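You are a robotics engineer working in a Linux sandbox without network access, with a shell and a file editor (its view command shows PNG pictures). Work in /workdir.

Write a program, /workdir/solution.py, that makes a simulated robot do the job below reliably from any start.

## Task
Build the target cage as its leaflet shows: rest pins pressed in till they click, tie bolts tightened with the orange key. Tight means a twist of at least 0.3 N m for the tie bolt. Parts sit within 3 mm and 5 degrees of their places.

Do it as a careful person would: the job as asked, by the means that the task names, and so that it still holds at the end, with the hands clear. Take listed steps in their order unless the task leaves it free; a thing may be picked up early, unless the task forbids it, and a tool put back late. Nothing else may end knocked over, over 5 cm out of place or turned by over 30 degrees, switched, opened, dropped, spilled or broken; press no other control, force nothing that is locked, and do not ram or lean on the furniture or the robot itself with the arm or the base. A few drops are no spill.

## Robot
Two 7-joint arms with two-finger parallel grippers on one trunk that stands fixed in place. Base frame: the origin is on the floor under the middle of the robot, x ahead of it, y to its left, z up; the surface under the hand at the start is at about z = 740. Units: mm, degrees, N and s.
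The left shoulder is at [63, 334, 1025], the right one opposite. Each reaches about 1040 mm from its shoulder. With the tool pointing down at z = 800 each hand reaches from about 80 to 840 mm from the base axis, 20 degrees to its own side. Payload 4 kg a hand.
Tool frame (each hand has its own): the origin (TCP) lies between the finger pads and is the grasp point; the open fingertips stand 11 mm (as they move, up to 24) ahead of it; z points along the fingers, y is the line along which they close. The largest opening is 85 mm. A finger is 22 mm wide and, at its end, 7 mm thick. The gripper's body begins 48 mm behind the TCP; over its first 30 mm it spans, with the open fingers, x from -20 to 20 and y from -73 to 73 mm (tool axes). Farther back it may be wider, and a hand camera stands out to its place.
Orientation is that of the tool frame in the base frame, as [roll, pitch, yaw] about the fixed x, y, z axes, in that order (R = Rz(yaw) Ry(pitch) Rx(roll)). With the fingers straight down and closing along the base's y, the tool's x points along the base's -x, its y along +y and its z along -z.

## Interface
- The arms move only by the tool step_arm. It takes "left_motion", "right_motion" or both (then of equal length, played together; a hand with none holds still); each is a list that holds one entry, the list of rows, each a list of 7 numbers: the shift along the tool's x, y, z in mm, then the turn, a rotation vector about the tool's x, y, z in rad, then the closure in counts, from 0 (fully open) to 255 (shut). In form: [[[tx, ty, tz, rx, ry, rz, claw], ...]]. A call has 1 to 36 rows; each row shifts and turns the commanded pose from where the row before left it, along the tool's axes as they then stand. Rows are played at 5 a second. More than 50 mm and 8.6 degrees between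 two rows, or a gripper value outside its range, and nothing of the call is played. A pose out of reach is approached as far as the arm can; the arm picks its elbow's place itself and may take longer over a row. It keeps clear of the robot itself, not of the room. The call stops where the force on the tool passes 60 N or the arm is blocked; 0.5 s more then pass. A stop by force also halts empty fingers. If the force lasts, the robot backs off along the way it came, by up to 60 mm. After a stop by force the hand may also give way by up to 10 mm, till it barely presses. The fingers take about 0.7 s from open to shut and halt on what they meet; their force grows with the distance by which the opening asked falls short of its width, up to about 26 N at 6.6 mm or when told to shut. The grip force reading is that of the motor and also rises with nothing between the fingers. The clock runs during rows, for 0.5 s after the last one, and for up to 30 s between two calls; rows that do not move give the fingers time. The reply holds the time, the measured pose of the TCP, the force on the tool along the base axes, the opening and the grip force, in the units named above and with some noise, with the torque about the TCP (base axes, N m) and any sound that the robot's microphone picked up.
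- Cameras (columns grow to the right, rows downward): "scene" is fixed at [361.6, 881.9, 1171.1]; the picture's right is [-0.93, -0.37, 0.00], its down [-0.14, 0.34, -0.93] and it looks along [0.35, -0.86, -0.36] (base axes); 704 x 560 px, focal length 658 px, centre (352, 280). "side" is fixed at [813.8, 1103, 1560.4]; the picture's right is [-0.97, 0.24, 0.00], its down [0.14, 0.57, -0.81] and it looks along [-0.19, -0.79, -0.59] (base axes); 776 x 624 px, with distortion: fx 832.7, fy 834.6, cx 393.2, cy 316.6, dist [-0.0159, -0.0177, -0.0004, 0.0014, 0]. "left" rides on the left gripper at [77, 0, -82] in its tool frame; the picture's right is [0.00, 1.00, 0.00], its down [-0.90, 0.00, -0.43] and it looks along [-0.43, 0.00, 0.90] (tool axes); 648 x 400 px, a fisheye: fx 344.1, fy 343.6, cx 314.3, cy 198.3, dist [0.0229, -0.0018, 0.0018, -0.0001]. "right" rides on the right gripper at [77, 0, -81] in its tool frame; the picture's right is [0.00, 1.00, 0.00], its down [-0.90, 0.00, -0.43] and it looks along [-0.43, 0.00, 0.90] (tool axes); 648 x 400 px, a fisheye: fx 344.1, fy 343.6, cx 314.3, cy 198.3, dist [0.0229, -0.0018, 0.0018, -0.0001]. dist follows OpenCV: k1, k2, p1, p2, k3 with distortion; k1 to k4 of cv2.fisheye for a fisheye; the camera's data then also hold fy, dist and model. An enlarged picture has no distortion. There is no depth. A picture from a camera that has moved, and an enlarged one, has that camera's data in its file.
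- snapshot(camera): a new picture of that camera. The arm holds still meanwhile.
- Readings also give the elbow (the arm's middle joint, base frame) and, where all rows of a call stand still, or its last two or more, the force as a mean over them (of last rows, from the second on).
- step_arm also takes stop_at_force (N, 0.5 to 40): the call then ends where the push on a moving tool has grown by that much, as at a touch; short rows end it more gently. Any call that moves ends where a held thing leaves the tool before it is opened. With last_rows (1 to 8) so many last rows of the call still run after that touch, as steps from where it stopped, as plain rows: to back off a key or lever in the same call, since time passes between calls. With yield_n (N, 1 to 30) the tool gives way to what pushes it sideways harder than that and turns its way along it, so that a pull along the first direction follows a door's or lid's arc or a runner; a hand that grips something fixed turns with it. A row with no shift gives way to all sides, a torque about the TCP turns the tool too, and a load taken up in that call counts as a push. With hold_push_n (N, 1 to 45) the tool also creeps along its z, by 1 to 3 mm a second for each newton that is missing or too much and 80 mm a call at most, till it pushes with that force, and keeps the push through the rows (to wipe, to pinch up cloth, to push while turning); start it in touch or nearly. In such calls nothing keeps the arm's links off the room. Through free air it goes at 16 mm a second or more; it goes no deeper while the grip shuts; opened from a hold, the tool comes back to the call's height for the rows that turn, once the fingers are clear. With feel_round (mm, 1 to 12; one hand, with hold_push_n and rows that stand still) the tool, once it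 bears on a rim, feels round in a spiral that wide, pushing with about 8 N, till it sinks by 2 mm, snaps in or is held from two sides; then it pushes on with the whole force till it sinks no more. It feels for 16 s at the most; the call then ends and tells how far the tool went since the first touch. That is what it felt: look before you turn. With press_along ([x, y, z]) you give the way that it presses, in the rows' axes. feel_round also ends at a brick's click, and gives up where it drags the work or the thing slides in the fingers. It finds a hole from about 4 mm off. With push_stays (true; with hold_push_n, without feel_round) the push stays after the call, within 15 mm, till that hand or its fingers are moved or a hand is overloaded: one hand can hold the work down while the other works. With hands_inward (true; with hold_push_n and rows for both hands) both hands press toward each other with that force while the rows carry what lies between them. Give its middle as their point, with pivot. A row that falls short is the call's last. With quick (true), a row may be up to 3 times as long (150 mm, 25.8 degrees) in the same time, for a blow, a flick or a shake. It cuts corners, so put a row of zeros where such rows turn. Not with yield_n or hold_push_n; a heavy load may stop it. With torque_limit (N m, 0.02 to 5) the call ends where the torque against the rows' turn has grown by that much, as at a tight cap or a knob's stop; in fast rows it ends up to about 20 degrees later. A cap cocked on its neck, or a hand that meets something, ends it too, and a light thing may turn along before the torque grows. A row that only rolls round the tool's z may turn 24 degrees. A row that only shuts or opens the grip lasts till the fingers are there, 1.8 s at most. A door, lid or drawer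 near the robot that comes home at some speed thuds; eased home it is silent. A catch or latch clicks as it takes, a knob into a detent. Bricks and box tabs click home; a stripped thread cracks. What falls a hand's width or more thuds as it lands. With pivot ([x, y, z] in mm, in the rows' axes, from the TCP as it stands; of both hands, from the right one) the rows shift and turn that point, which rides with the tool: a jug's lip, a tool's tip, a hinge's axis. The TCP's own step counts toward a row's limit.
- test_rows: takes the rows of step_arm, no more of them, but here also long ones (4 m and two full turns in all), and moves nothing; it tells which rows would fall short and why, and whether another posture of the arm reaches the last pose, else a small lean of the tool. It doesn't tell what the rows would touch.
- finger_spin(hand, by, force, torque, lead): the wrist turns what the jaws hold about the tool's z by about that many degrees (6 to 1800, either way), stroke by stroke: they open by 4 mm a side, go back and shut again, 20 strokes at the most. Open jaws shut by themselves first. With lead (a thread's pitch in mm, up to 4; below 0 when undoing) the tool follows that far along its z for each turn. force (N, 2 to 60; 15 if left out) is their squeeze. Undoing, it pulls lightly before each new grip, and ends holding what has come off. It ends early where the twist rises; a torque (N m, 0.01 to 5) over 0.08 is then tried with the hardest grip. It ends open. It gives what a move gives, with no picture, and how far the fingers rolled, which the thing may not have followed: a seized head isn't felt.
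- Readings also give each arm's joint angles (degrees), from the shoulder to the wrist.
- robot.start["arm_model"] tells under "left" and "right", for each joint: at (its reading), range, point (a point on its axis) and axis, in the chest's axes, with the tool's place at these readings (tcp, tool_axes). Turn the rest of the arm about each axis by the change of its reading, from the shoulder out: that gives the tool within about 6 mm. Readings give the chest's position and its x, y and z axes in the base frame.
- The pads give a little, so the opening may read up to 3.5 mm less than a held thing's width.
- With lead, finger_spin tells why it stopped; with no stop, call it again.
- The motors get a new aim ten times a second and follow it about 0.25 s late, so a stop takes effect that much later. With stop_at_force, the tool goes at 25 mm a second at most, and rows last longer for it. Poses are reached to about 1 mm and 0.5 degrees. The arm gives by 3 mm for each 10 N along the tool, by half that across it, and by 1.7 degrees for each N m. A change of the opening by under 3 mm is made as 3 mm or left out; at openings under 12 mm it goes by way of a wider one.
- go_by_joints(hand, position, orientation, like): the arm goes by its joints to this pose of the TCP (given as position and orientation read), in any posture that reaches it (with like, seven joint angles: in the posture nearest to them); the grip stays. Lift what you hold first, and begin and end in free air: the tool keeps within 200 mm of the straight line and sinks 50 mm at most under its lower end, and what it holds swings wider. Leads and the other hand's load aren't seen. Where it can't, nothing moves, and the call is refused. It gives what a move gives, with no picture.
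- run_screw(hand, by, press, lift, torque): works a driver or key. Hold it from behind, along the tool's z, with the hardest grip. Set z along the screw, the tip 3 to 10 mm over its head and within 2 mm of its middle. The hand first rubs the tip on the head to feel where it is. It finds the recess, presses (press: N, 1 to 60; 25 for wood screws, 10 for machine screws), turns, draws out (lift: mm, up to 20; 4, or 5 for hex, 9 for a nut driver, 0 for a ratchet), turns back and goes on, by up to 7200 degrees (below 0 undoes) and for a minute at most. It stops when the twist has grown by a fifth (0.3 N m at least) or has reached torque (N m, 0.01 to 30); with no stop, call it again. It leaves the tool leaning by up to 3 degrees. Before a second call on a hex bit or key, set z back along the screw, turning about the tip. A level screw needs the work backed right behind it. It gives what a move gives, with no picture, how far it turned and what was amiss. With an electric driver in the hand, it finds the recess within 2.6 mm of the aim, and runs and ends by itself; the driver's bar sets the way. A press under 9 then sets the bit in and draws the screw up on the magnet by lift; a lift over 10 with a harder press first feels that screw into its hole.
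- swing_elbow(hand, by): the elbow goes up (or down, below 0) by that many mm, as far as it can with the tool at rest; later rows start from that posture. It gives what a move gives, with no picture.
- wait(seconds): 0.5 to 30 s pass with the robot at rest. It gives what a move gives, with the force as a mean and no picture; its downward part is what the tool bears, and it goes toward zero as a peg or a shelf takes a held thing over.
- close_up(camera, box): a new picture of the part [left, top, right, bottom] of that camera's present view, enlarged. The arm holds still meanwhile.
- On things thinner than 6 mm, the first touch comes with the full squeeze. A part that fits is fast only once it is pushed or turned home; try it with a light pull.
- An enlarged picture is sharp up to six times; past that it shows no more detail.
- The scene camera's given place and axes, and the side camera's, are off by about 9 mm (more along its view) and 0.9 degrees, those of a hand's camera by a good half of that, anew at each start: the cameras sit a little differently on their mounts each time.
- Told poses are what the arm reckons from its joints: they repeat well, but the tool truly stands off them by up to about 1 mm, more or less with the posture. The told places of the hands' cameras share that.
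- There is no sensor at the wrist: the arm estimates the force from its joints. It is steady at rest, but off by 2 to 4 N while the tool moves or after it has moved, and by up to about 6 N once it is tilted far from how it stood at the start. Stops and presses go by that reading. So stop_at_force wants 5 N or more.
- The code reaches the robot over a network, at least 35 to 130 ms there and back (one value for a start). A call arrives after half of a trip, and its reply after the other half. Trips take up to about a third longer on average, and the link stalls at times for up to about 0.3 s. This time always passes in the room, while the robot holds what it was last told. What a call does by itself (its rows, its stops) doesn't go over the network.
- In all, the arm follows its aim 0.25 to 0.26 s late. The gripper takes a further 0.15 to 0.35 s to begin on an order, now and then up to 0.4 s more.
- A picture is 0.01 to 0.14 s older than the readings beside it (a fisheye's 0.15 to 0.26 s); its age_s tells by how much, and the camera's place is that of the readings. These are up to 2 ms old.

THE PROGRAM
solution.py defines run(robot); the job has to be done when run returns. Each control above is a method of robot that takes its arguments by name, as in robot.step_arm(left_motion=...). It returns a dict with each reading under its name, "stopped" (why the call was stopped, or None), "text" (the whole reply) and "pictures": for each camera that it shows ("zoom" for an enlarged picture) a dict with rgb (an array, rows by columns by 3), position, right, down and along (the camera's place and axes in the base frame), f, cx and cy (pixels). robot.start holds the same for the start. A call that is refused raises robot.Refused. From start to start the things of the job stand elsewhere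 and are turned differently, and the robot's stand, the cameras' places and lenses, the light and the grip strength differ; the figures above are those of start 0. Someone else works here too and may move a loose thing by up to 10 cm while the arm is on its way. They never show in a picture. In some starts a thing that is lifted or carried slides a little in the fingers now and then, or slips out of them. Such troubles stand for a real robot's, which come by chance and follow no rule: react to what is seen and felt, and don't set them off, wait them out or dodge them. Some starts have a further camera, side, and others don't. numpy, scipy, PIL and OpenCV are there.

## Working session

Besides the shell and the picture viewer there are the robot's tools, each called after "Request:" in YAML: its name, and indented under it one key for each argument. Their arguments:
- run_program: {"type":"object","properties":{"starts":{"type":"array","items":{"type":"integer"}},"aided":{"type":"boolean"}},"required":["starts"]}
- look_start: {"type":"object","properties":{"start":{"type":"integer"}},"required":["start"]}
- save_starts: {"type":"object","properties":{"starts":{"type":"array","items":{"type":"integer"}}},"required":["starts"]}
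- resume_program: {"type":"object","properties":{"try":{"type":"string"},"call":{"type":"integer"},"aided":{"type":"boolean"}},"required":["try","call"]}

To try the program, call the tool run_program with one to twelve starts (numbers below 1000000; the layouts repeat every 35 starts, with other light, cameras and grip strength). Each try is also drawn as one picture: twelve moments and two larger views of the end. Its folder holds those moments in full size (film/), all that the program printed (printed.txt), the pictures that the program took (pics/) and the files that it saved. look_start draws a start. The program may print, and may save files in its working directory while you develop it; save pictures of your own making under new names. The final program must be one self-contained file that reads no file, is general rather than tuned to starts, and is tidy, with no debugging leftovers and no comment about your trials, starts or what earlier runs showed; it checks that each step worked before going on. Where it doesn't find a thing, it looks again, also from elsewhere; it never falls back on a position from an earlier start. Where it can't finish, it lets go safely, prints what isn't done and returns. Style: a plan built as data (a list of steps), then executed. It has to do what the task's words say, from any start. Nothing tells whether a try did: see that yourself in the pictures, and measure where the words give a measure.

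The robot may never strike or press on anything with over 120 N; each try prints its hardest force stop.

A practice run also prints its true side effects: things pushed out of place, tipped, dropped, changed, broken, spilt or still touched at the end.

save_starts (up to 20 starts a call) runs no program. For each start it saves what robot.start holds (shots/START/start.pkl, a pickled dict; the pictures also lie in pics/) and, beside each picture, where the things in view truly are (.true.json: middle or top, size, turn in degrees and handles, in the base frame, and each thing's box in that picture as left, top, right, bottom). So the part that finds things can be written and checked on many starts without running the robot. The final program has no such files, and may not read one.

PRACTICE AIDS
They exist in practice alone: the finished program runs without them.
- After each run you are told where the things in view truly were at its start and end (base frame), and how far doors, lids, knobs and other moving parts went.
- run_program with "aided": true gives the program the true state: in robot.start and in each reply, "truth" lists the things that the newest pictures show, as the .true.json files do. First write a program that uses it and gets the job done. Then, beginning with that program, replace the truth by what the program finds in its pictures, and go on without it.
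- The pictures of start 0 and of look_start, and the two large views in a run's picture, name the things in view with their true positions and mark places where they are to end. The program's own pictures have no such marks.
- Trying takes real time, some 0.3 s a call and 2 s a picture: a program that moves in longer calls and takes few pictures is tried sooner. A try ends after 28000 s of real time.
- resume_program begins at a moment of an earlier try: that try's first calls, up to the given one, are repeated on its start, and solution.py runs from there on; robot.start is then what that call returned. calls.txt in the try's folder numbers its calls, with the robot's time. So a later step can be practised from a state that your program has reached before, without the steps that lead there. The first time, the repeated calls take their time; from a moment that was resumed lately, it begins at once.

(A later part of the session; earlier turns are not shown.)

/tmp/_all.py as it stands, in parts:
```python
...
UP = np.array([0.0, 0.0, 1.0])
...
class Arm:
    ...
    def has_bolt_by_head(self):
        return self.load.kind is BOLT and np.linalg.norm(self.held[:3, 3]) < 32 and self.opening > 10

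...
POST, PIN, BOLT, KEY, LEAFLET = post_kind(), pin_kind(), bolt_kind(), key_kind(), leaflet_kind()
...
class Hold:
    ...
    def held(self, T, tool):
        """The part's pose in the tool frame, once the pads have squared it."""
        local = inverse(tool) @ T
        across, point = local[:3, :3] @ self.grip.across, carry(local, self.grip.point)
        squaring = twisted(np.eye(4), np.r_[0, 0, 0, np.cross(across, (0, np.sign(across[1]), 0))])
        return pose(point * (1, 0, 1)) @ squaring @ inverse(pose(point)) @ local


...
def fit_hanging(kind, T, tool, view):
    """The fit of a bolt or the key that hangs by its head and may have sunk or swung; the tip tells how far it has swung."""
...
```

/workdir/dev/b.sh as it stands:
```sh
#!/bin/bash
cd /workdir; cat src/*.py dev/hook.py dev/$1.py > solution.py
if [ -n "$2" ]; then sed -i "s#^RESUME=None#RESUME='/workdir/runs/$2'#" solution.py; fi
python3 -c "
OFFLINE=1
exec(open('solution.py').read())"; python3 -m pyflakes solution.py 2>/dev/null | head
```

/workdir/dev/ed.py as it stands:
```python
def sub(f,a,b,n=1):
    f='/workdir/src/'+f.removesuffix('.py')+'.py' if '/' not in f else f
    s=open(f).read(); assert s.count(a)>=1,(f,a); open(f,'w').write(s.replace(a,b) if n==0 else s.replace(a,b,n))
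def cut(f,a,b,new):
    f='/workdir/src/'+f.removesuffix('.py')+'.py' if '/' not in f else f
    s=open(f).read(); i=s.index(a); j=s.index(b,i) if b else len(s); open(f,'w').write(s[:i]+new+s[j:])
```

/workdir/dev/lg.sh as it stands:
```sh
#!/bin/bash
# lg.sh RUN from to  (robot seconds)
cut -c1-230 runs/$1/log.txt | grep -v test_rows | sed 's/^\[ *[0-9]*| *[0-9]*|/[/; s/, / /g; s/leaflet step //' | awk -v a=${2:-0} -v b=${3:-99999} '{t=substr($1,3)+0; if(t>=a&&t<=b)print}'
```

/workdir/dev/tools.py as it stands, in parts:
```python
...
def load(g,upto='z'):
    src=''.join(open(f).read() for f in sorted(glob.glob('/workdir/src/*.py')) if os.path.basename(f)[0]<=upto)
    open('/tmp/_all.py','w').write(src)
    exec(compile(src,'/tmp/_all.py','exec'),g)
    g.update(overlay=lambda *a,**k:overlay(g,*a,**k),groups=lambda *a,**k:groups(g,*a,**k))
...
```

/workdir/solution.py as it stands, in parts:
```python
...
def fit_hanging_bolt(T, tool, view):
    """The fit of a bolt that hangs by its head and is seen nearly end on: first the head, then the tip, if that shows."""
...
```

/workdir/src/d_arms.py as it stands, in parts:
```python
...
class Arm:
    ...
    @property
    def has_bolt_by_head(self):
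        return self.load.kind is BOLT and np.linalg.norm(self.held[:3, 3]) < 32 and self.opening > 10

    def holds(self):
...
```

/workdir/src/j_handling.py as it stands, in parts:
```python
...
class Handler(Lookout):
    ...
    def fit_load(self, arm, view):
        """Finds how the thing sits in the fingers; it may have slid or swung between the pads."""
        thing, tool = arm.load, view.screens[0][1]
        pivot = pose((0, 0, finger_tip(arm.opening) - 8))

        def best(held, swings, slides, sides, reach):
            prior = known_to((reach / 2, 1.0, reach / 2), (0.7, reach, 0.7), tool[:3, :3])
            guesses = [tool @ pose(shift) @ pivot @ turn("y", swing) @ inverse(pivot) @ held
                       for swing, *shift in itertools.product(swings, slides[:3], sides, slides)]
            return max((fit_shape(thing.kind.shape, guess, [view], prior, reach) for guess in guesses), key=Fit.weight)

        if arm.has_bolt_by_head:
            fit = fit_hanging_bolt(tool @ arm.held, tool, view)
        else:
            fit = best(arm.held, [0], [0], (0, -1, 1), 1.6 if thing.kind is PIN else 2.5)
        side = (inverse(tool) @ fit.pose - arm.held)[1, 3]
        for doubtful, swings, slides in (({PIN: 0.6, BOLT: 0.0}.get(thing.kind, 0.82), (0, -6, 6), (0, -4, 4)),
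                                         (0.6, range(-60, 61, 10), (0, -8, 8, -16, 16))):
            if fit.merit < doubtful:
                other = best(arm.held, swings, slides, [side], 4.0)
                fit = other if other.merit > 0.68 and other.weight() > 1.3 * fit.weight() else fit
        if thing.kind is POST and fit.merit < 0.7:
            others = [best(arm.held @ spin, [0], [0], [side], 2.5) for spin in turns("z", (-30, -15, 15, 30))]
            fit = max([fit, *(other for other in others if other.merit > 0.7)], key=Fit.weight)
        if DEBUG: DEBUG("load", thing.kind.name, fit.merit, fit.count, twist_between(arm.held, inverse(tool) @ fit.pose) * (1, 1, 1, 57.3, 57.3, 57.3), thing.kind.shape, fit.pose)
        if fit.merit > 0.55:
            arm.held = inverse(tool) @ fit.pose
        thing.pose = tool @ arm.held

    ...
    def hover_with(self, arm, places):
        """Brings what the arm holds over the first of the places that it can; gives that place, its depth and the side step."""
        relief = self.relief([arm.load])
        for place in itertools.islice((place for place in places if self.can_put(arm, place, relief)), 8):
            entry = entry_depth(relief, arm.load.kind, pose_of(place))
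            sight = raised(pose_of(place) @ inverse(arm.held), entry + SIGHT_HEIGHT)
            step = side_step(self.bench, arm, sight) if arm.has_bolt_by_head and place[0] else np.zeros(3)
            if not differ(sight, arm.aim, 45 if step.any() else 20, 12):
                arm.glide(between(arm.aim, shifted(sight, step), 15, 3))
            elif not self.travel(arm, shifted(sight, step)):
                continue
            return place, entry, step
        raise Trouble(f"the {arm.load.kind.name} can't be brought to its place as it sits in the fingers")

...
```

```bash
cd /workdir/dev && cat > p.py <<'EOF'
from ed import *
sub('d_arms','''    def has_bolt_by_head(self):
        return self.load.kind is BOLT and np.linalg.norm(self.held[:3, 3]) < 32 and self.opening > 10
''','''    def has_by_head(self):
        """Whether a bolt or the key hangs from the fingers by its head."""
        return self.load.kind in (BOLT, KEY) and np.linalg.norm(self.held[:3, 3]) < 32 and 10 < self.opening < 19
''')
sub('j_handling','''        if arm.has_bolt_by_head:
            fit = fit_hanging_bolt(tool @ arm.held, tool, view)
''','''        if arm.has_by_head:
            fit = fit_hanging(thing.kind, tool @ arm.held, tool, view)
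''')
sub('j_handling','''{PIN: 0.6, BOLT: 0.0}''','''{PIN: 0.6, BOLT: 0.0, KEY: 0.0}''')
sub('j_handling','''if arm.has_bolt_by_head and place[0] else''','''if arm.has_by_head and arm.load.kind is BOLT and place[0] else''')
EOF
python3 p.py; grep -n "has_bolt_by_head" /workdir/src/*.py /workdir/dev/*.py | head; cd ..; dev/b.sh e9; for s in 16; do dev/lg.sh 024_start$s 0 100; done
```

```text
/workdir/dev/p.py:2:sub('d_arms','''    def has_bolt_by_head(self):
/workdir/dev/p.py:8:sub('j_handling','''        if arm.has_bolt_by_head:
/workdir/dev/p.py:14:sub('j_handling','''if arm.has_bolt_by_head and place[0] else''','''if arm.has_by_head and arm.load.kind is BOLT and place[0] else''')
[t0|c0|v-1] unwind right [-40.4 32.7 -80.1 84.8 32.3 88.9 141.5] [465.7 -282.1 1070.9]
[t9|c1|v-1] unwind left [7.2 20.6 -31.2 81.3 10.7 81.1 141.7] [444.2 120.0 1062.9]
[t34|c18|v4] seat right [-6.0 0.6 5.2] [-0.1 -0.32 -0.44] plate [583.9 -87.5 755.1] -90.2 0.02 off [0.0 0.0 0.0] [0.6 0.7 0.4 0.4 0.7]
[t57|c36|v9] seat left [-1.8 -4.0 -7.6] [0.12 -0.39 0.3] plate [583.2 -87.1 755.6] -90.2 0.07 off [0.0 0.0 0.0] [0.5 0.4 0.8 0.7 0.7]
[t77|c51|v13] GIVE UP the left arm did not get through: it fell short
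[t77|c51|v13] end
```

```bash
cd /workdir; for s in 4 8 10 11 13 14 19 21 22 23 26; do echo "== $s"; grep -E "TROUBLE|GIVE UP|end" runs/024_start$s/log.txt | cut -c1-170 | sed 's/^\[ *[0-9]*| *[0-9]*|/[/'; done
```

```text
== 4
[t98|c70|v19]   test_rows: right hand would fall short: row 13, 14, 15, 16 (row 13: joint 7 at its end (1 is at the shoulder); short by 11.0 mm and 8.0 degre
[t153|c94|v25]   test_rows: left hand would fall short: row 11, 12, 13, 14, 15, 16, 17, 18, 19 (row 11: joint 7 at its end (1 is at the shoulder); short by 6.
[t329|c230|v59] TROUBLE the rest pin does not go into its place
[t499|c374|v99]   test_rows: right hand would fall short: row 5, 6 (row 5: joint 7 at its end (1 is at the shoulder); short by 9.0 mm and 2.0 degrees; another 
[t666|c500|v131]   test_rows: left hand would fall short: row 25, 26, 27, 28, 29 (row 25: joint 1 at its end (1 is at the shoulder); short by 21.0 mm and 2.0 de
[t1590|c861|v225] TROUBLE the key does not go into its place
[t1688|c940|v249] TROUBLE there is no way to bring the key to the rack
[t1708|c953|v253] TROUBLE there is no way to bring the key to the rack
[t1725|c966|v257] TROUBLE there is no way to bring the key to the rack
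[t1743|c979|v261] TROUBLE there is no way to bring the key to the rack
[t1760|c992|v265] GIVE UP put the key back fails again and again
[t1760|c992|v265] end
== 8
[t79|c57|v15]   test_rows: right hand would fall short: row 7 (row 7: joint 7 at its end (1 is at the shoulder); short by 17.0 mm and 6.0 degrees; another po
[t103|c73|v19]   test_rows: right hand would fall short: row 12, 13, 14 (row 12: joint 7 at its end (1 is at the shoulder); short by 4.0 mm and 3.0 degrees; a
[t285|c205|v50]   test_rows: left hand would fall short: row 3, 4, 8 (row 3: joint 7 at its end (1 is at the shoulder); short by 9.0 mm and 3.0 degrees; anothe
[t353|c251|v61] TROUBLE the long bar is not where it was
[t490|c375|v93] TROUBLE the left arm did not get through: stopped in row 4 (left hand): the held thing left the tool; the commanded pose is now the measured one
[t524|c399|v98] TROUBLE the left arm did not get through: stopped in row 5 (left hand): the held thing left the tool; the commanded pose is now the measured one
[t586|c444|v108] TROUBLE the right arm did not get through: stopped in row 4 (right hand): the held thing left the tool; the commanded pose is now the measured 
[t1581|c818|v201] end
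== 10
[t74|c51|v14]   test_rows: left hand would fall short: row 15 (row 15: joint 6, 7 at its end (1 is at the shoulder); short by 3.0 mm and 4.0 degrees; another
[t303|c217|v56]   test_rows: left hand would fall short: row 18 (row 18: joint 7 at its end (1 is at the shoulder); short by 10.0 mm and 2.0 degrees; another p
[t718|c541|v130] TROUBLE there is no way to bring a short bar to its seat
[t740|c559|v136] TROUBLE there is no way to bring a short bar to its seat
[t762|c577|v142] TROUBLE there is no way to bring a short bar to its seat
[t784|c595|v148] TROUBLE there is no way to bring a short bar to its seat
[t799|c609|v152]   test_rows: left hand would fall short: row 14, 15, 16 (row 14: joint 7 at its end (1 is at the shoulder); short by 11.0 mm and 7.0 degrees; a
[t823|c619|v154] TROUBLE there is no way to bring a short bar to its seat
[t846|c637|v160] GIVE UP leaflet step 6: the short bar at -80, 0 on the plate fails again and again
[t846|c637|v160] end
== 11
[t98|c70|v19]   test_rows: right hand would fall short: row 13, 14, 15, 16, 17 (row 13: joint 7 at its end (1 is at the shoulder); short by 5.0 mm and 4.0 de
[t152|c95|v25]   test_rows: left hand would fall short: row 21, 22, 23, 24, 25, 26, 27 (row 21: joint 7 at its end (1 is at the shoulder); short by 7.0 mm and
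[t300|c208|v54] TROUBLE the rest pin does not go into its place
[t435|c331|v89] TROUBLE the rest pin does not go into its place
[t588|c460|v123] TROUBLE the long bar is not where it was
[t631|c487|v128] TROUBLE the right arm did not get through: stopped in row 4 (right hand): the held thing left the tool; the commanded pose is now the measured 
[t634|c490|v128]   test_rows: right hand would fall short: row 16, 17, 18, 19 (row 16: joint 7 at its end (1 is at the shoulder); short by 9.0 mm and 8.0 degree
[t729|c566|v147] TROUBLE the right arm did not get through: stopped in row 4 (right hand): the held thing left the tool; the commanded pose is now the measured 
[t980|c756|v194] TROUBLE the tie bolt does not come away: stopped in row 6 (right hand): the held thing left the tool; the commanded pose is now the measured on
[t1201|c855|v219] TROUBLE the tie bolt does not go into its place
[t1201|c855|v219] GIVE UP dev stop
[t1201|c855|v219] end
== 13
[t69|c52|v14]   test_rows: left hand would fall short: row 14, 15 (row 14: joint 6, 7 at its end (1 is at the shoulder); short by 2.0 mm and 4.0 degrees; ano
[t93|c64|v16]   test_rows: right hand would fall short: row 6, 7 (row 6: joint 7 at its end (1 is at the shoulder); short by 6.0 mm and 2.0 degrees; another 
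[t269|c194|v46] TROUBLE the left arm did not get through: stopped in row 10 (left hand): the held thing left the tool; the commanded pose is now the measured on
[t428|c313|v76] TROUBLE the left arm did not get through: stopped in row 6 (left hand): the held thing left the tool; the commanded pose is now the measured one
[t559|c423|v105]   test_rows: left hand would fall short: row 31 (row 31: joint 7 at its end (1 is at the shoulder); short by 6.0 mm and 3.0 degrees; another po
[t1435|c653|v161] TROUBLE the key does not find the bolt's recess
[t1554|c737|v186] TROUBLE the key is not where it was
[t1556|c739|v186]   test_rows: right hand would fall short: row 10, 11, 12 (row 10: joint 7 at its end (1 is at the shoulder); short by 4.0 mm and 2.0 degrees; 
[t1586|c754|v190] TROUBLE there is no way to bring the key to the rack
[t1600|c767|v194] TROUBLE there is no way to bring the key to the rack
[t1613|c780|v198] TROUBLE there is no way to bring the key to the rack
[t1613|c780|v198] GIVE UP dev stop
[t1613|c780|v198] end
== 14
[t95|c70|v19]   test_rows: right hand would fall short: row 12, 13 (row 12: joint 7 at its end (1 is at the shoulder); short by 12.0 mm and 9.0 degrees; anot
[t137|c86|v22]   test_rows: left hand would fall short: row 12, 13, 14, 15, 16, 17, 18, 19 (row 12: joint 7 at its end (1 is at the shoulder); short by 6.0 mm
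[t269|c186|v45]   test_rows: left hand would fall short: row 7 (row 7: joint 7 at its end (1 is at the shoulder); short by 43.0 mm and 0.0 degrees; another pos
[t317|c217|v51] TROUBLE the post can't be brought to its place as it sits in the fingers
[t461|c341|v84] TROUBLE the left arm did not get through: stopped in row 8 (left hand): the held thing left the tool; the commanded pose is now the measured one
[t623|c464|v115] TROUBLE the left arm did not get through: stopped in row 7 (left hand): the held thing left the tool; the commanded pose is now the measured on
[t753|c561|v139]   test_rows: left hand would fall short: row 12 (row 12: joint 1 at its end (1 is at the shoulder); short by 39.0 mm and 7.0 degrees; another p
[t1478|c787|v200] TROUBLE the key does not go into its place
[t1584|c871|v224] TROUBLE there is no way to bring the key to the rack
[t1604|c884|v228] TROUBLE there is no way to bring the key to the rack
[t1620|c897|v232] TROUBLE there is no way to bring the key to the rack
[t1620|c897|v232] GIVE UP dev stop
[t1620|c897|v232] end
== 19
[t74|c50|v13]   test_rows: left hand would fall short: row 15 (row 15: joint 6, 7 at its end (1 is at the shoulder); short by 2.0 mm and 4.0 degrees; another
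[t112|c75|v19]   test_rows: right hand would fall short: row 13, 14, 15, 16, 17 (row 13: joint 7 at its end (1 is at the shoulder); short by 5.0 mm and 4.0 de
[t342|c250|v62]   test_rows: left hand would fall short: row 9, 12, 17, 18, 19, 20, 21, 22, 23, 24 (row 9: joint 7 at its end (1 is at the shoulder); short by 
[t1343|c680|v173] TROUBLE the key does not go into its place
[t1472|c766|v199]   test_rows: right hand would fall short: row 13, 14, 15, 16, 17 (row 13: joint 7 at its end (1 is at the shoulder); short by 5.0 mm and 8.0 d
[t1494|c776|v201] TROUBLE there is no way to bring the key to the rack
[t1513|c789|v205] TROUBLE there is no way to bring the key to the rack
[t1530|c802|v209] TROUBLE there is no way to bring the key to the rack
[t1546|c815|v213] TROUBLE there is no way to bring the key to the rack
[t1563|c828|v217] GIVE UP put the key back fails again and again
[t1563|c828|v217] end
== 21
[t72|c48|v13]   test_rows: left hand would fall short: row 15 (row 15: joint 6, 7 at its end (1 is at the shoulder); short by 2.0 mm and 4.0 degrees; another
[t108|c72|v19]   test_rows: right hand would fall short: row 13, 14, 15, 16, 17 (row 13: joint 7 at its end (1 is at the shoulder); short by 3.0 mm and 2.0 de
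[t255|c152|v36] TROUBLE the left arm did not get through: stopped in row 11 (left hand): the held thing left the tool; the commanded pose is now the measured on
[t412|c278|v70] TROUBLE the left arm did not get through: stopped in row 5 (left hand): the held thing left the tool; the commanded pose is now the measured one
[t427|c290|v73]   test_rows: left hand would fall short: row 7, 8, 9 (row 7: joint 7 at its end (1 is at the shoulder); short by 3.0 mm and 5.0 degrees; anothe
[t624|c438|v111]   test_rows: right hand would fall short: row 14, 15, 16, 17, 18, 19, 20, 21, 22, 23, 24, 25, 26, 27, 28, 29, 30 (row 14: joint 7 at its end (1
[t671|c459|v114] TROUBLE there is no way to bring a post to its seat
[t688|c472|v118] TROUBLE there is no way to bring a post to its seat
[t692|c474|v118]   test_rows: right hand would fall short: row 10, 11, 12, 13, 14, 15, 16, 17 (row 10: joint 1 at its end (1 is at the shoulder); short by 4.0 m
[t721|c490|v122] TROUBLE there is no way to bring a post to its seat
[t725|c492|v122]   test_rows: right hand would fall short: row 10, 11, 12, 13, 14, 15, 16, 17 (row 10: joint 1 at its end (1 is at the shoulder); short by 4.0 m
[t754|c508|v126] TROUBLE there is no way to bring a post to its seat
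[t758|c510|v126]   test_rows: right hand would fall short: row 10, 11, 12, 13, 14, 15, 16, 17 (row 10: joint 1 at its end (1 is at the shoulder); short by 4.0 m
[t786|c525|v130] TROUBLE there is no way to bring a post to its seat
[t786|c525|v130] GIVE UP dev stop
[t786|c525|v130] end
== 22
[t96|c68|v19]   test_rows: right hand would fall short: row 13, 14, 15, 16, 17 (row 13: joint 7 at its end (1 is at the shoulder); short by 3.0 mm and 2.0 de
[t150|c92|v25]   test_rows: left hand would fall short: row 10, 11, 12, 13, 14, 15, 16, 17, 18, 19 (row 10: joint 7 at its end (1 is at the shoulder); short b
[t293|c193|v48] TROUBLE the rest pin has left the fingers
[t390|c264|v63]   test_rows: right hand would fall short: row 13, 14 (row 13: joint 7 at its end (1 is at the shoulder); short by 17.0 mm and 4.0 degrees; anot
[t392|c272|v63]   test_rows: right hand would fall short: row 10, 11 (row 10: joint 7 at its end (1 is at the shoulder); short by 23.0 mm and 4.0 degrees; anot
[t392|c273|v63]   test_rows: right hand would fall short: row 10, 11 (row 10: joint 7 at its end (1 is at the shoulder); short by 23.0 mm and 4.0 degrees; anot
[t392|c279|v63]   test_rows: right hand would fall short: row 10, 11 (row 10: joint 7 at its end (1 is at the shoulder); short by 23.0 mm and 4.0 degrees; anot
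[t449|c329|v77]   test_rows: right hand would fall short: row 19, 20, 21 (row 19: joint 7 at its end (1 is at the shoulder); short by 14.0 mm and 8.0 degrees; 
[t898|c642|v155] TROUBLE the tie bolt does not go into its place
[t1063|c753|v182]   test_rows: right hand would fall short: row 5, 6, 7, 10, 11 (row 5: joint 1 at its end (1 is at the shoulder); short by 1.0 mm and 4.0 degre
[t1090|c766|v183] TROUBLE the right arm did not get through: stopped in row 5 (right hand): the held thing left the tool; the commanded pose is now the measured
[t1109|c781|v187]   test_rows: right hand would fall short: row 6, 7, 8, 11, 12 (row 6: joint 1 at its end (1 is at the shoulder); short by 8.0 mm and 3.0 degre
[t1602|c914|v219] TROUBLE the key does not find the bolt's recess
[t1697|c994|v243] TROUBLE there is no way to bring the key to the rack
[t1723|c1007|v247] TROUBLE there is no way to bring the key to the rack
[t1741|c1020|v251] TROUBLE there is no way to bring the key to the rack
[t1741|c1020|v251] GIVE UP dev stop
[t1741|c1020|v251] end
== 23
[t72|c48|v13]   test_rows: left hand would fall short: row 14, 15 (row 14: joint 7 at its end (1 is at the shoulder); short by 5.0 mm and 6.0 degrees; anothe
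[t110|c73|v19]   test_rows: right hand would fall short: row 13, 14, 15, 16, 17 (row 13: joint 7 at its end (1 is at the shoulder); short by 7.0 mm and 5.0 de
[t388|c277|v67] TROUBLE the right arm did not get through: stopped in row 4 (right hand): the held thing left the tool; the commanded pose is now the measured o
[t390|c280|v67]   test_rows: right hand would fall short: row 16, 17, 18, 19 (row 16: joint 7 at its end (1 is at the shoulder); short by 4.0 mm and 3.0 degree
[t514|c375|v89] TROUBLE the right arm did not get through: stopped in row 10 (right hand): the held thing left the tool; the commanded pose is now the measured 
[t1304|c653|v159] TROUBLE the key does not find the bolt's recess
[t1402|c733|v183] TROUBLE there is no way to bring the key to the rack
[t1407|c735|v183]   test_rows: right hand would fall short: row 13, 14, 15, 16, 17 (row 13: joint 7 at its end (1 is at the shoulder); short by 6.0 mm and 5.0 d
[t1436|c750|v187] TROUBLE there is no way to bring the key to the rack
[t1438|c752|v187]   test_rows: right hand would fall short: row 13, 14, 15, 16, 17 (row 13: joint 7 at its end (1 is at the shoulder); short by 6.0 mm and 4.0 d
[t1470|c768|v191] TROUBLE there is no way to bring the key to the rack
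[t1473|c770|v191]   test_rows: right hand would fall short: row 13, 14, 15, 16, 17 (row 13: joint 7 at its end (1 is at the shoulder); short by 6.0 mm and 4.0 d
[t1504|c786|v195] TROUBLE there is no way to bring the key to the rack
[t1504|c786|v195] GIVE UP dev stop
[t1504|c786|v195] end
== 26
[t76|c54|v14]   test_rows: left hand would fall short: row 14, 15 (row 14: joint 7 at its end (1 is at the shoulder); short by 7.0 mm and 7.0 degrees; anothe
[t102|c66|v16]   test_rows: right hand would fall short: row 6, 7 (row 6: joint 7 at its end (1 is at the shoulder); short by 9.0 mm and 3.0 degrees; another 
[t126|c79|v19]   test_rows: right hand would fall short: row 11, 12 (row 11: joint 7 at its end (1 is at the shoulder); short by 14.0 mm and 7.0 degrees; anot
[t993|c671|v167] TROUBLE the key does not go into its place
[t1082|c748|v191] TROUBLE there is no way to bring the key to the rack
[t1160|c773|v199] TROUBLE there is no way to bring the key to the rack
[t1189|c786|v203] TROUBLE there is no way to bring the key to the rack
[t1192|c788|v203]   test_rows: right hand would fall short: row 14, 15, 16, 17 (row 14: joint 7 at its end (1 is at the shoulder); short by 8.0 mm and 6.0 degre
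[t1222|c804|v207] TROUBLE there is no way to bring the key to the rack
[t1224|c806|v207]   test_rows: right hand would fall short: row 14, 15, 16, 17 (row 14: joint 7 at its end (1 is at the shoulder); short by 8.0 mm and 6.0 degre
[t1251|c821|v211] GIVE UP tighten the tie bolt at -80, 36 fails again and again
[t1251|c821|v211] end
```

```bash
cd /workdir; cat > dev/tr.sh <<'EOF'
#!/bin/bash
# tr.sh RUNNUMBER : troubles of all starts
for d in runs/$1_start*; do echo "== ${d#runs/}"; grep -E "\] (TROUBLE|GIVE UP|end)" $d/log.txt | sed 's/^\[ *[0-9]*| *[0-9]*|/[/; s/did not get through: stopped in//; s/; the commanded.*//; s/TROUBLE //' | cut -c1-130; done
EOF
chmod +x dev/tr.sh; tail -8 runs/024_start16/calls.txt | cut -c1-600; ls runs/024_start16
```

```text
44 67.9 s step_arm
45 67.9 s snapshot
46 68.1 s test_rows
47 70.6 s step_arm
48 70.7 s snapshot
49 70.9 s test_rows
50 75.5 s step_arm
51 76.7 s step_arm
bench.pkl
calls.txt
film
film.png
log.txt
pics
printed.txt
solution.py
```

```bash
cd /workdir; dev/lg.sh 024_start4 285 330; echo; dev/lg.sh 024_start11 255 300 | cut -c1-200| head -40
```

```text
[t288|c193|v47] lower 10.0 9.38 9.38 [0.36 -0.09] [-0.1 -0.6 2.3] 
[t291|c196|v48] load rest pin 0.85 61 [-0.01 0.15 -0.0 0.04 -0.15 0.01]
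[t291|c197|v49] holder plate 1.0 177 177 [-0.16 0.18 0.23] -95.39 0.02 | err [0.7 -1.0 0.3] -95.0 0
[t294|c199|v49] lower 10.0 9.16 9.16 [0.29 -0.41] [0.6 -1.0 1.8] 
[t297|c202|v50] load rest pin 0.82 60 [-0.02 -0.17 0.03 0.04 0.01 0.01]
[t297|c203|v51] holder plate 1.0 177 178 [0.16 0.16 0.2] -95.39 0.01 | err [0.9 -0.8 0.2] -95.0 0
[t301|c205|v51] lower 10.0 9.26 9.26 [0.57 -0.51] [0.7 -1.2 2.9] 
[t304|c208|v52] load rest pin 0.86 64 [-0.02 -0.05 0.05 0.02 -0.06 0.01]
[t304|c209|v53] holder plate 1.0 179 180 [0.01 -0.11 0.17] -95.38 0.01 | err [0.9 -1.0 0.2] -95.0 0
[t308|c211|v53] lower 10.0 8.94 8.94 [0.35 -0.36] [-0.2 -2.5 2.0] 
[t310|c214|v54] load rest pin 0.85 65 [-0.04 -0.14 0.09 -0.04 -0.09 -0.01]
[t310|c215|v55] holder plate 1.0 179 180 [-0.09 0.04 0.17] -95.42 0.01 | err [0.8 -0.9 0.2] -95.0 0
[t314|c217|v55] lower 10.0 9.25 9.25 [0.34 -0.55] [1.0 -1.3 1.7] 
[t317|c220|v56] load rest pin 0.85 64 [-0.03 -0.12 0.04 -0.03 0.03 -0.01]
[t317|c221|v57] holder plate 1.0 180 181 [-0.19 0.02 0.07] -95.41 0.02 | err [0.6 -0.9 0.1] -95.0 0
[t321|c223|v57] lower 10.0 8.99 8.99 [0.53 -0.35] [-0.1 -0.9 1.5] 
[t324|c226|v58] load rest pin 0.83 61 [-0.09 0.28 0.09 0.01 -0.19 0.0]
[t324|c227|v59] holder plate 1.0 179 180 [0.1 -0.15 0.29] -95.42 0.02 | err [0.7 -1.0 0.3] -95.0 0
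[t328|c229|v59] lower 10.0 8.37 8.37 [0.65 0.1] [1.8 -0.9 0.7] 
[t329|c230|v59] TROUBLE the rest pin does not go into its place

[t255|c165|v40] lower 10.0 8.31 8.31 [0.3 0.12] [1.1 1.0 0.5] 
[t258|c168|v41] load rest pin 0.98 53 [-0.01 0.07 0.07 -0.02 -0.21 -0.01]
[t258|c169|v42] holder plate 1.0 247 247 [0.04 -0.13 -0.15] -91.18 0.04 | err [-0.5 -0.6 0.0] -91.0 0
[t262|c171|v42] lower 10.0 12.93 12.93 [-0.53 -0.56] [0.2 1.3 -1.1] 
[t264|c174|v43] load rest pin 0.86 43 [-0.04 0.66 -0.03 0.01 -0.02 0.0]
[t264|c175|v44] holder plate 1.0 248 248 [-0.07 0.13 -0.13] -91.16 0.03 | err [-0.6 -0.4 0.0] -91.0 0
[t267|c177|v44] lower 10.0 12.73 12.73 [0.36 -0.28] [0.1 1.0 0.2] 
[t270|c180|v45] load rest pin 0.81 40 [-0.01 -0.53 0.1 -0.03 -0.3 -0.02]
[t270|c181|v46] holder plate 1.0 252 252 [0.28 -0.12 -0.21] -91.15 0.03 | err [-0.3 -0.6 -0.1] -91.0 0
[t274|c183|v46] lower 10.0 7.86 7.86 [-0.18 0.71] [1.2 1.2 -0.6] 
[t276|c186|v47] load rest pin 0.98 53 [0.02 -0.12 -0.01 0.11 -0.1 0.05]
[t276|c187|v48] holder plate 1.0 229 229 [-0.28 0.06 -0.25] -91.16 0.02 | err [-0.5 -0.5 -0.1] -91.0 0
[t280|c189|v48] lower 10.0 12.94 12.94 [0.65 0.01] [0.0 1.8 -0.5] 
[t282|c192|v49] load rest pin 1.0 54 [0.04 -0.13 0.01 0.07 -0.19 0.03]
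[t282|c193|v50] holder plate 1.0 245 245 [0.04 -0.06 -0.16] -91.17 0.03 | err [-0.5 -0.6 -0.0] -91.0 0
[t286|c195|v50] lower 10.0 12.77 12.77 [0.01 0.57] [0.3 1.7 -1.1] 
[t288|c198|v51] load rest pin 0.96 52 [0.04 0.0 0.03 0.03 -0.41 0.02]
[t288|c199|v52] holder plate 1.0 242 242 [0.23 0.21 -0.15] -91.16 0.03 | err [-0.3 -0.4 -0.0] -91.0 0
[t292|c201|v52] lower 10.0 12.61 12.61 [0.59 -0.55] [-0.3 0.6 -1.3] 
[t294|c204|v53] load rest pin 0.98 51 [0.03 0.13 0.06 0.01 -0.41 0.0]
[t294|c205|v54] holder plate 1.0 238 238 [-0.14 -0.01 -0.11] -91.16 0.03 | err [-0.4 -0.4 0.0] -91.0 0
[t298|c207|v54] lower 10.0 7.59 7.59 [-0.33 0.82] [-0.1 0.6 -1.5] 
[t300|c208|v54] TROUBLE the rest pin does not go into its place
```

```bash
cd /workdir; dev/lg.sh 024_start4 225 290 | cut -c1-170 | tail -32;  dev/lg.sh 024_start4 329 420 | cut -c1-170 | head -40
```

```text
[t226|c142|v34] take rest pin left 15.0 0.9 93 [-0.64 -0.48 0.03 -0.19 -0.13 0.44]
[t232|c145|v34] grip 14.7 [0.41 -0.05 0.65]
[t237|c149|v35] load rest pin 0.94 82 [-0.06 0.82 -0.13 -0.08 -0.03 -0.02]
[t237|c150|v36] holder plate 1.0 262 262 [-0.05 -0.15 0.01] -95.34 0.03 | err [0.4 -0.8 0.0] -95.0 0
[t243|c153|v36] push 5.31 [0.4 -0.6 0.35 -0.0] [-1.2 -0.2 10.8] 
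[t244|c154|v36] push 4.11 [1.2 -0.8 -0.66 -0.27] [-0.4 -0.2 14.0] 
[t245|c155|v36]   ! step_arm snap None
[t245|c155|v36] push -0.39 [0.4 -0.1 0.1 -0.19] [2.5 -2.9 10.8] snap
[t246|c156|v36] lower 10.0 5.71 -0.39 [0.6 0.02] [2.2 -2.8 1.9] snap
[t249|c161|v38] holder plate 1.0 241 241 [0.36 0.24 -0.05] -95.34 0.03 | err [0.8 -0.6 -0.0] -95.0 0
[t249|c161|v38] inspect rest pin 0.98 108 [0.08 0.0 0.11 -0.38 -0.3 0.77]
[t249|c161|v38] STEP 2: the rest pin at 34 -12 on the plate
[t253|c165|v39] take rest pin left 25.0 0.74 70 [-1.53 1.01 -0.59 -10.48 0.02 0.56]
[t259|c168|v39] grip 14.5 [0.23 -0.64 -0.1]
[t265|c172|v40] load rest pin 0.84 63 [-0.08 0.89 -0.02 -0.03 0.07 -0.01]
[t265|c173|v41] holder plate 1.0 182 183 [0.09 -0.39 0.1] -95.37 0.0 | err [0.9 -1.0 0.1] -95.0 0
[t269|c175|v41] lower 10.0 9.4 9.4 [0.31 -0.56] [0.0 -0.8 2.3] 
[t271|c178|v42] load rest pin 0.85 60 [-0.01 0.3 -0.02 0.02 -0.0 0.01]
[t271|c179|v43] holder plate 1.0 176 177 [-0.11 0.06 0.24] -95.38 0.02 | err [0.8 -0.9 0.3] -95.0 0
[t275|c181|v43] lower 10.0 9.27 9.27 [0.27 -0.74] [-0.8 -1.4 2.1] 
[t278|c184|v44] load rest pin 0.85 60 [-0.0 0.05 -0.03 0.04 -0.02 0.01]
[t278|c185|v45] holder plate 1.0 177 178 [0.3 -0.07 0.1] -95.39 0.01 | err [1.1 -1.0 0.1] -95.0 0
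[t281|c187|v45] lower 10.0 9.13 9.13 [0.57 -0.2] [-0.9 0.3 1.5] 
[t284|c190|v46] load rest pin 0.84 62 [-0.01 -0.13 0.05 0.05 0.02 0.01]
[t284|c191|v47] holder plate 1.0 181 182 [-0.19 -0.2 0.21] -95.38 0.01 | err [0.9 -1.2 0.2] -95.0 0
[t288|c193|v47] lower 10.0 9.38 9.38 [0.36 -0.09] [-0.1 -0.6 2.3] 
[t329|c230|v59] TROUBLE the rest pin does not go into its place
[t333|c233|v60] load rest pin 0.85 66 [0.05 -0.58 0.03 -0.03 0.07 -0.01]
[t333|c234|v61] holder rack 0.96 614 657 [-1.11 -0.71 0.07] -4.63 0.08
[t338|c236|v61] lower 10.0 8.11 8.11 [0.4 -0.68] [-0.9 -0.8 3.2] 
[t340|c239|v62] load rest pin 0.89 69 [-0.01 0.19 0.06 -0.0 0.0 -0.0]
[t340|c240|v63] holder rack 0.96 598 641 [0.03 -0.03 0.03] -4.62 0.08
[t345|c242|v63] lower 10.0 7.79 7.79 [0.8 -1.43] [-0.1 -0.7 1.3] 
[t348|c245|v64] load rest pin 0.76 58 [0.05 -0.23 0.04 0.02 -0.0 0.01]
[t348|c246|v65] holder rack 0.96 605 645 [0.12 0.05 0.08] -4.62 0.07
[t353|c249|v65] push 6.29 [1.3 -1.8 -0.45 -0.22] [0.2 -0.1 9.3] 
[t354|c250|v65] push 6.19 [1.2 -1.7 -0.32 -0.26] [2.2 -3.6 11.7] 
[t356|c251|v65] lower 10.0 7.09 6.39 [0.29 0.17] [0.9 -0.9 1.5] 
[t358|c254|v66] load rest pin 0.72 55 [-0.03 0.6 0.0 0.08 -0.13 0.02]
[t358|c255|v67] holder rack 0.95 613 651 [-0.17 -0.03 0.06] -4.57 0.07
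[t364|c258|v67] push 5.11 [0.8 -1.7 -0.18 -0.09] [0.1 -0.3 8.1] 
[t365|c259|v67] push 5.01 [0.7 -1.2 -0.22 0.0] [1.7 -2.6 11.3] 
[t366|c260|v67] lower 10.0 5.71 4.91 [0.2 -0.45] [0.7 -0.9 1.3] 
[t369|c263|v68] load rest pin 0.81 64 [0.26 -0.67 0.22 -0.05 0.18 -0.01]
[t369|c264|v69] holder rack 0.95 604 649 [0.11 0.19 0.07] -4.57 0.07
[t375|c267|v69] push 3.75 [0.2 -0.3 -0.18 -0.08] [-1.3 0.2 7.0] 
[t376|c268|v69] push 2.45 [1.0 -2.8 -0.28 -0.34] [-0.3 -1.2 9.1] 
[t377|c269|v69] lower 10.0 3.95 2.25 [0.32 -0.15] [-0.1 -1.3 1.2] 
[t381|c274|v71] holder rack 0.95 668 722 [0.19 -0.15 0.03] -4.63 0.08
[t381|c274|v71] inspect rest pin 0.29 49 [0.77 0.38 -0.0 0.05 -0.16 0.13]
[t395|c287|v75] review 4 False {'rest pin': 1}
[t395|c287|v75] review 4 True {}
[t395|c287|v75] STEP 2: the rest pin at 34 -12 on the plate
[t410|c293|v76] take rest pin right -35.0 0.85 108 [-1.31 0.27 0.1 0.17 0.13 -0.29]
[t414|c296|v76] grip 14.7 [-0.12 0.25 -0.11]
```

```bash
cd /workdir; dev/lg.sh 024_start11 185 256 | cut -c1-170 | tail -32; cat dev/t27.py
```

```text
[t188|c110|v27] load post 0.94 157 [0.09 -0.12 0.15 -0.01 0.11 0.08] | err [0.4 0.2 0.5] -180.0 91
[t191|c112|v27] lower 0.0 -0.13 -0.13 [0.03 -0.01] [-1.5 0.5 2.9] 
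[t194|c116|v28] inspect post 0.93 184 [-0.17 0.07 -0.12 -0.23 -0.04 -0.27] | err [-0.6 0.1 0.3] 180.0 90
[t194|c116|v28] STEP 2: the rest pin at 0 16 on the plate
[t200|c120|v29] take rest pin left 20.0 0.9 88 [-0.54 1.03 0.04 -0.24 0.09 0.41]
[t206|c123|v29] grip 14.5 [0.17 0.05 1.01]
[t211|c127|v30] load rest pin 0.99 67 [0.32 -0.16 0.22 -0.12 -0.12 -0.04]
[t211|c128|v31] holder plate 1.0 185 185 [-0.01 0.12 -0.15] -90.87 0.03 | err [0.5 -0.8 0.0] -91.0 0
[t216|c131|v31] push 6.25 [-0.1 0.1 -0.1 -0.17] [-2.7 2.4 8.3] 
[t217|c132|v31] push 5.35 [0.9 -0.5 -0.21 -0.34] [-3.8 2.6 11.2] 
[t218|c133|v31]   ! step_arm snap None
[t218|c133|v31] push 1.45 [1.2 -0.6 -0.32 -0.16] [0.3 0.4 11.0] snap
[t219|c134|v31] lower 10.0 6.75 1.65 [1.0 -0.66] [2.3 -0.9 -0.7] snap
[t223|c139|v33] holder plate 1.0 228 228 [-0.36 0.44 -0.25] -90.74 0.01 | err [0.2 -0.4 -0.1] -91.0 0
[t223|c139|v33] inspect rest pin 0.99 73 [0.54 -0.38 -0.0 0.24 0.0 0.75] | err [16.7 -0.9 18.4] -91.0 0
[t223|c139|v33] STEP 2: the rest pin at 34 -12 on the plate
[t226|c143|v34] take rest pin left 25.0 0.82 63 [-0.66 1.36 1.38 -3.85 -0.7 0.88]
[t232|c146|v34] grip 14.7 [-0.37 0.55 1.22]
[t238|c150|v35] load rest pin 0.96 61 [0.74 0.21 0.64 0.03 0.54 0.01]
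[t238|c151|v36] holder plate 1.0 231 231 [-0.01 -0.3 -0.02] -90.77 0.04 | err [0.2 -0.7 0.1] -91.0 0
[t242|c153|v36] lower 10.0 7.88 7.88 [0.37 -0.08] [1.2 0.5 -1.3] 
[t245|c156|v37] load rest pin 1.0 61 [0.13 -0.19 0.17 0.05 -0.43 0.02]
[t245|c157|v38] holder plate 1.0 244 244 [-0.25 0.12 0.02] -90.9 0.03 | err [-0.1 -0.6 0.2] -91.0 0
[t248|c159|v38] lower 10.0 8.31 8.31 [0.27 -0.2] [1.2 0.8 -0.1] 
[t251|c162|v39] load rest pin 1.0 52 [0.04 -0.12 0.01 -0.03 0.03 -0.02]
[t251|c163|v40] holder plate 1.0 237 237 [-0.45 0.14 -0.08] -91.14 0.03 | err [-0.5 -0.4 0.1] -91.0 0
[t255|c165|v40] lower 10.0 8.31 8.31 [0.3 0.12] [1.1 1.0 0.5] 
from rep import *
import sys
from rep import _ST,_KINDS
ims=[]
for spec in sys.argv[3:]:
    name,ks=spec.split(':'); r=Run(name)
    fits={(n,k):(name,T) for n,k,name,T in _ST['fits'] if k!='holder'}
    for k in map(int,ks.split(',')):
        v=r.view(k)
        nm,T=next(f for (n,_),f in fits.items() if n==k)
        im=overlay(v,[(_KINDS[nm].shape,T)])
        cv2.putText(im,name[9:]+':'+str(k),(5,25),0,.8,(255,0,255),2); ims.append(cv2.resize(im,(648,648*im.shape[0]//im.shape[1])))
        print(k,nm,v.focal[0],T[:3,3].round(1),'lean %.1f'%lean(T),tool_angles(v.tool).round(0),v.arm.name)
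mont(ims,'/workdir/v/a.png',int(sys.argv[1]),float(sys.argv[2]))
```

```bash
cd /workdir/dev; python3 t27.py 3 0.75 024_start4:39,40,44 024_start11:34,35,41
```

```text
39 rest pin 1499.9 [ 457.9 -297.8  802.7] lean 10.5 [-64.  25.  -0.] left
40 rest pin 1471.0 [661.4 -84.6 811.5] lean 0.1 [-5. 15.  0.] left
44 rest pin 1474.0 [661.8 -83.7 811.2] lean 0.2 [-5. 15. -0.] left
34 rest pin 1490.7 [ 462.3 -214.2  804.8] lean 3.9 [-70.  25.  -0.] left
35 rest pin 1451.9 [658.7 -79.5 811.7] lean 0.4 [14. 25.  0.] left
41 rest pin 1457.7 [656.8 -79.9 811.5] lean 0.1 [14. 25. -0.] left
```

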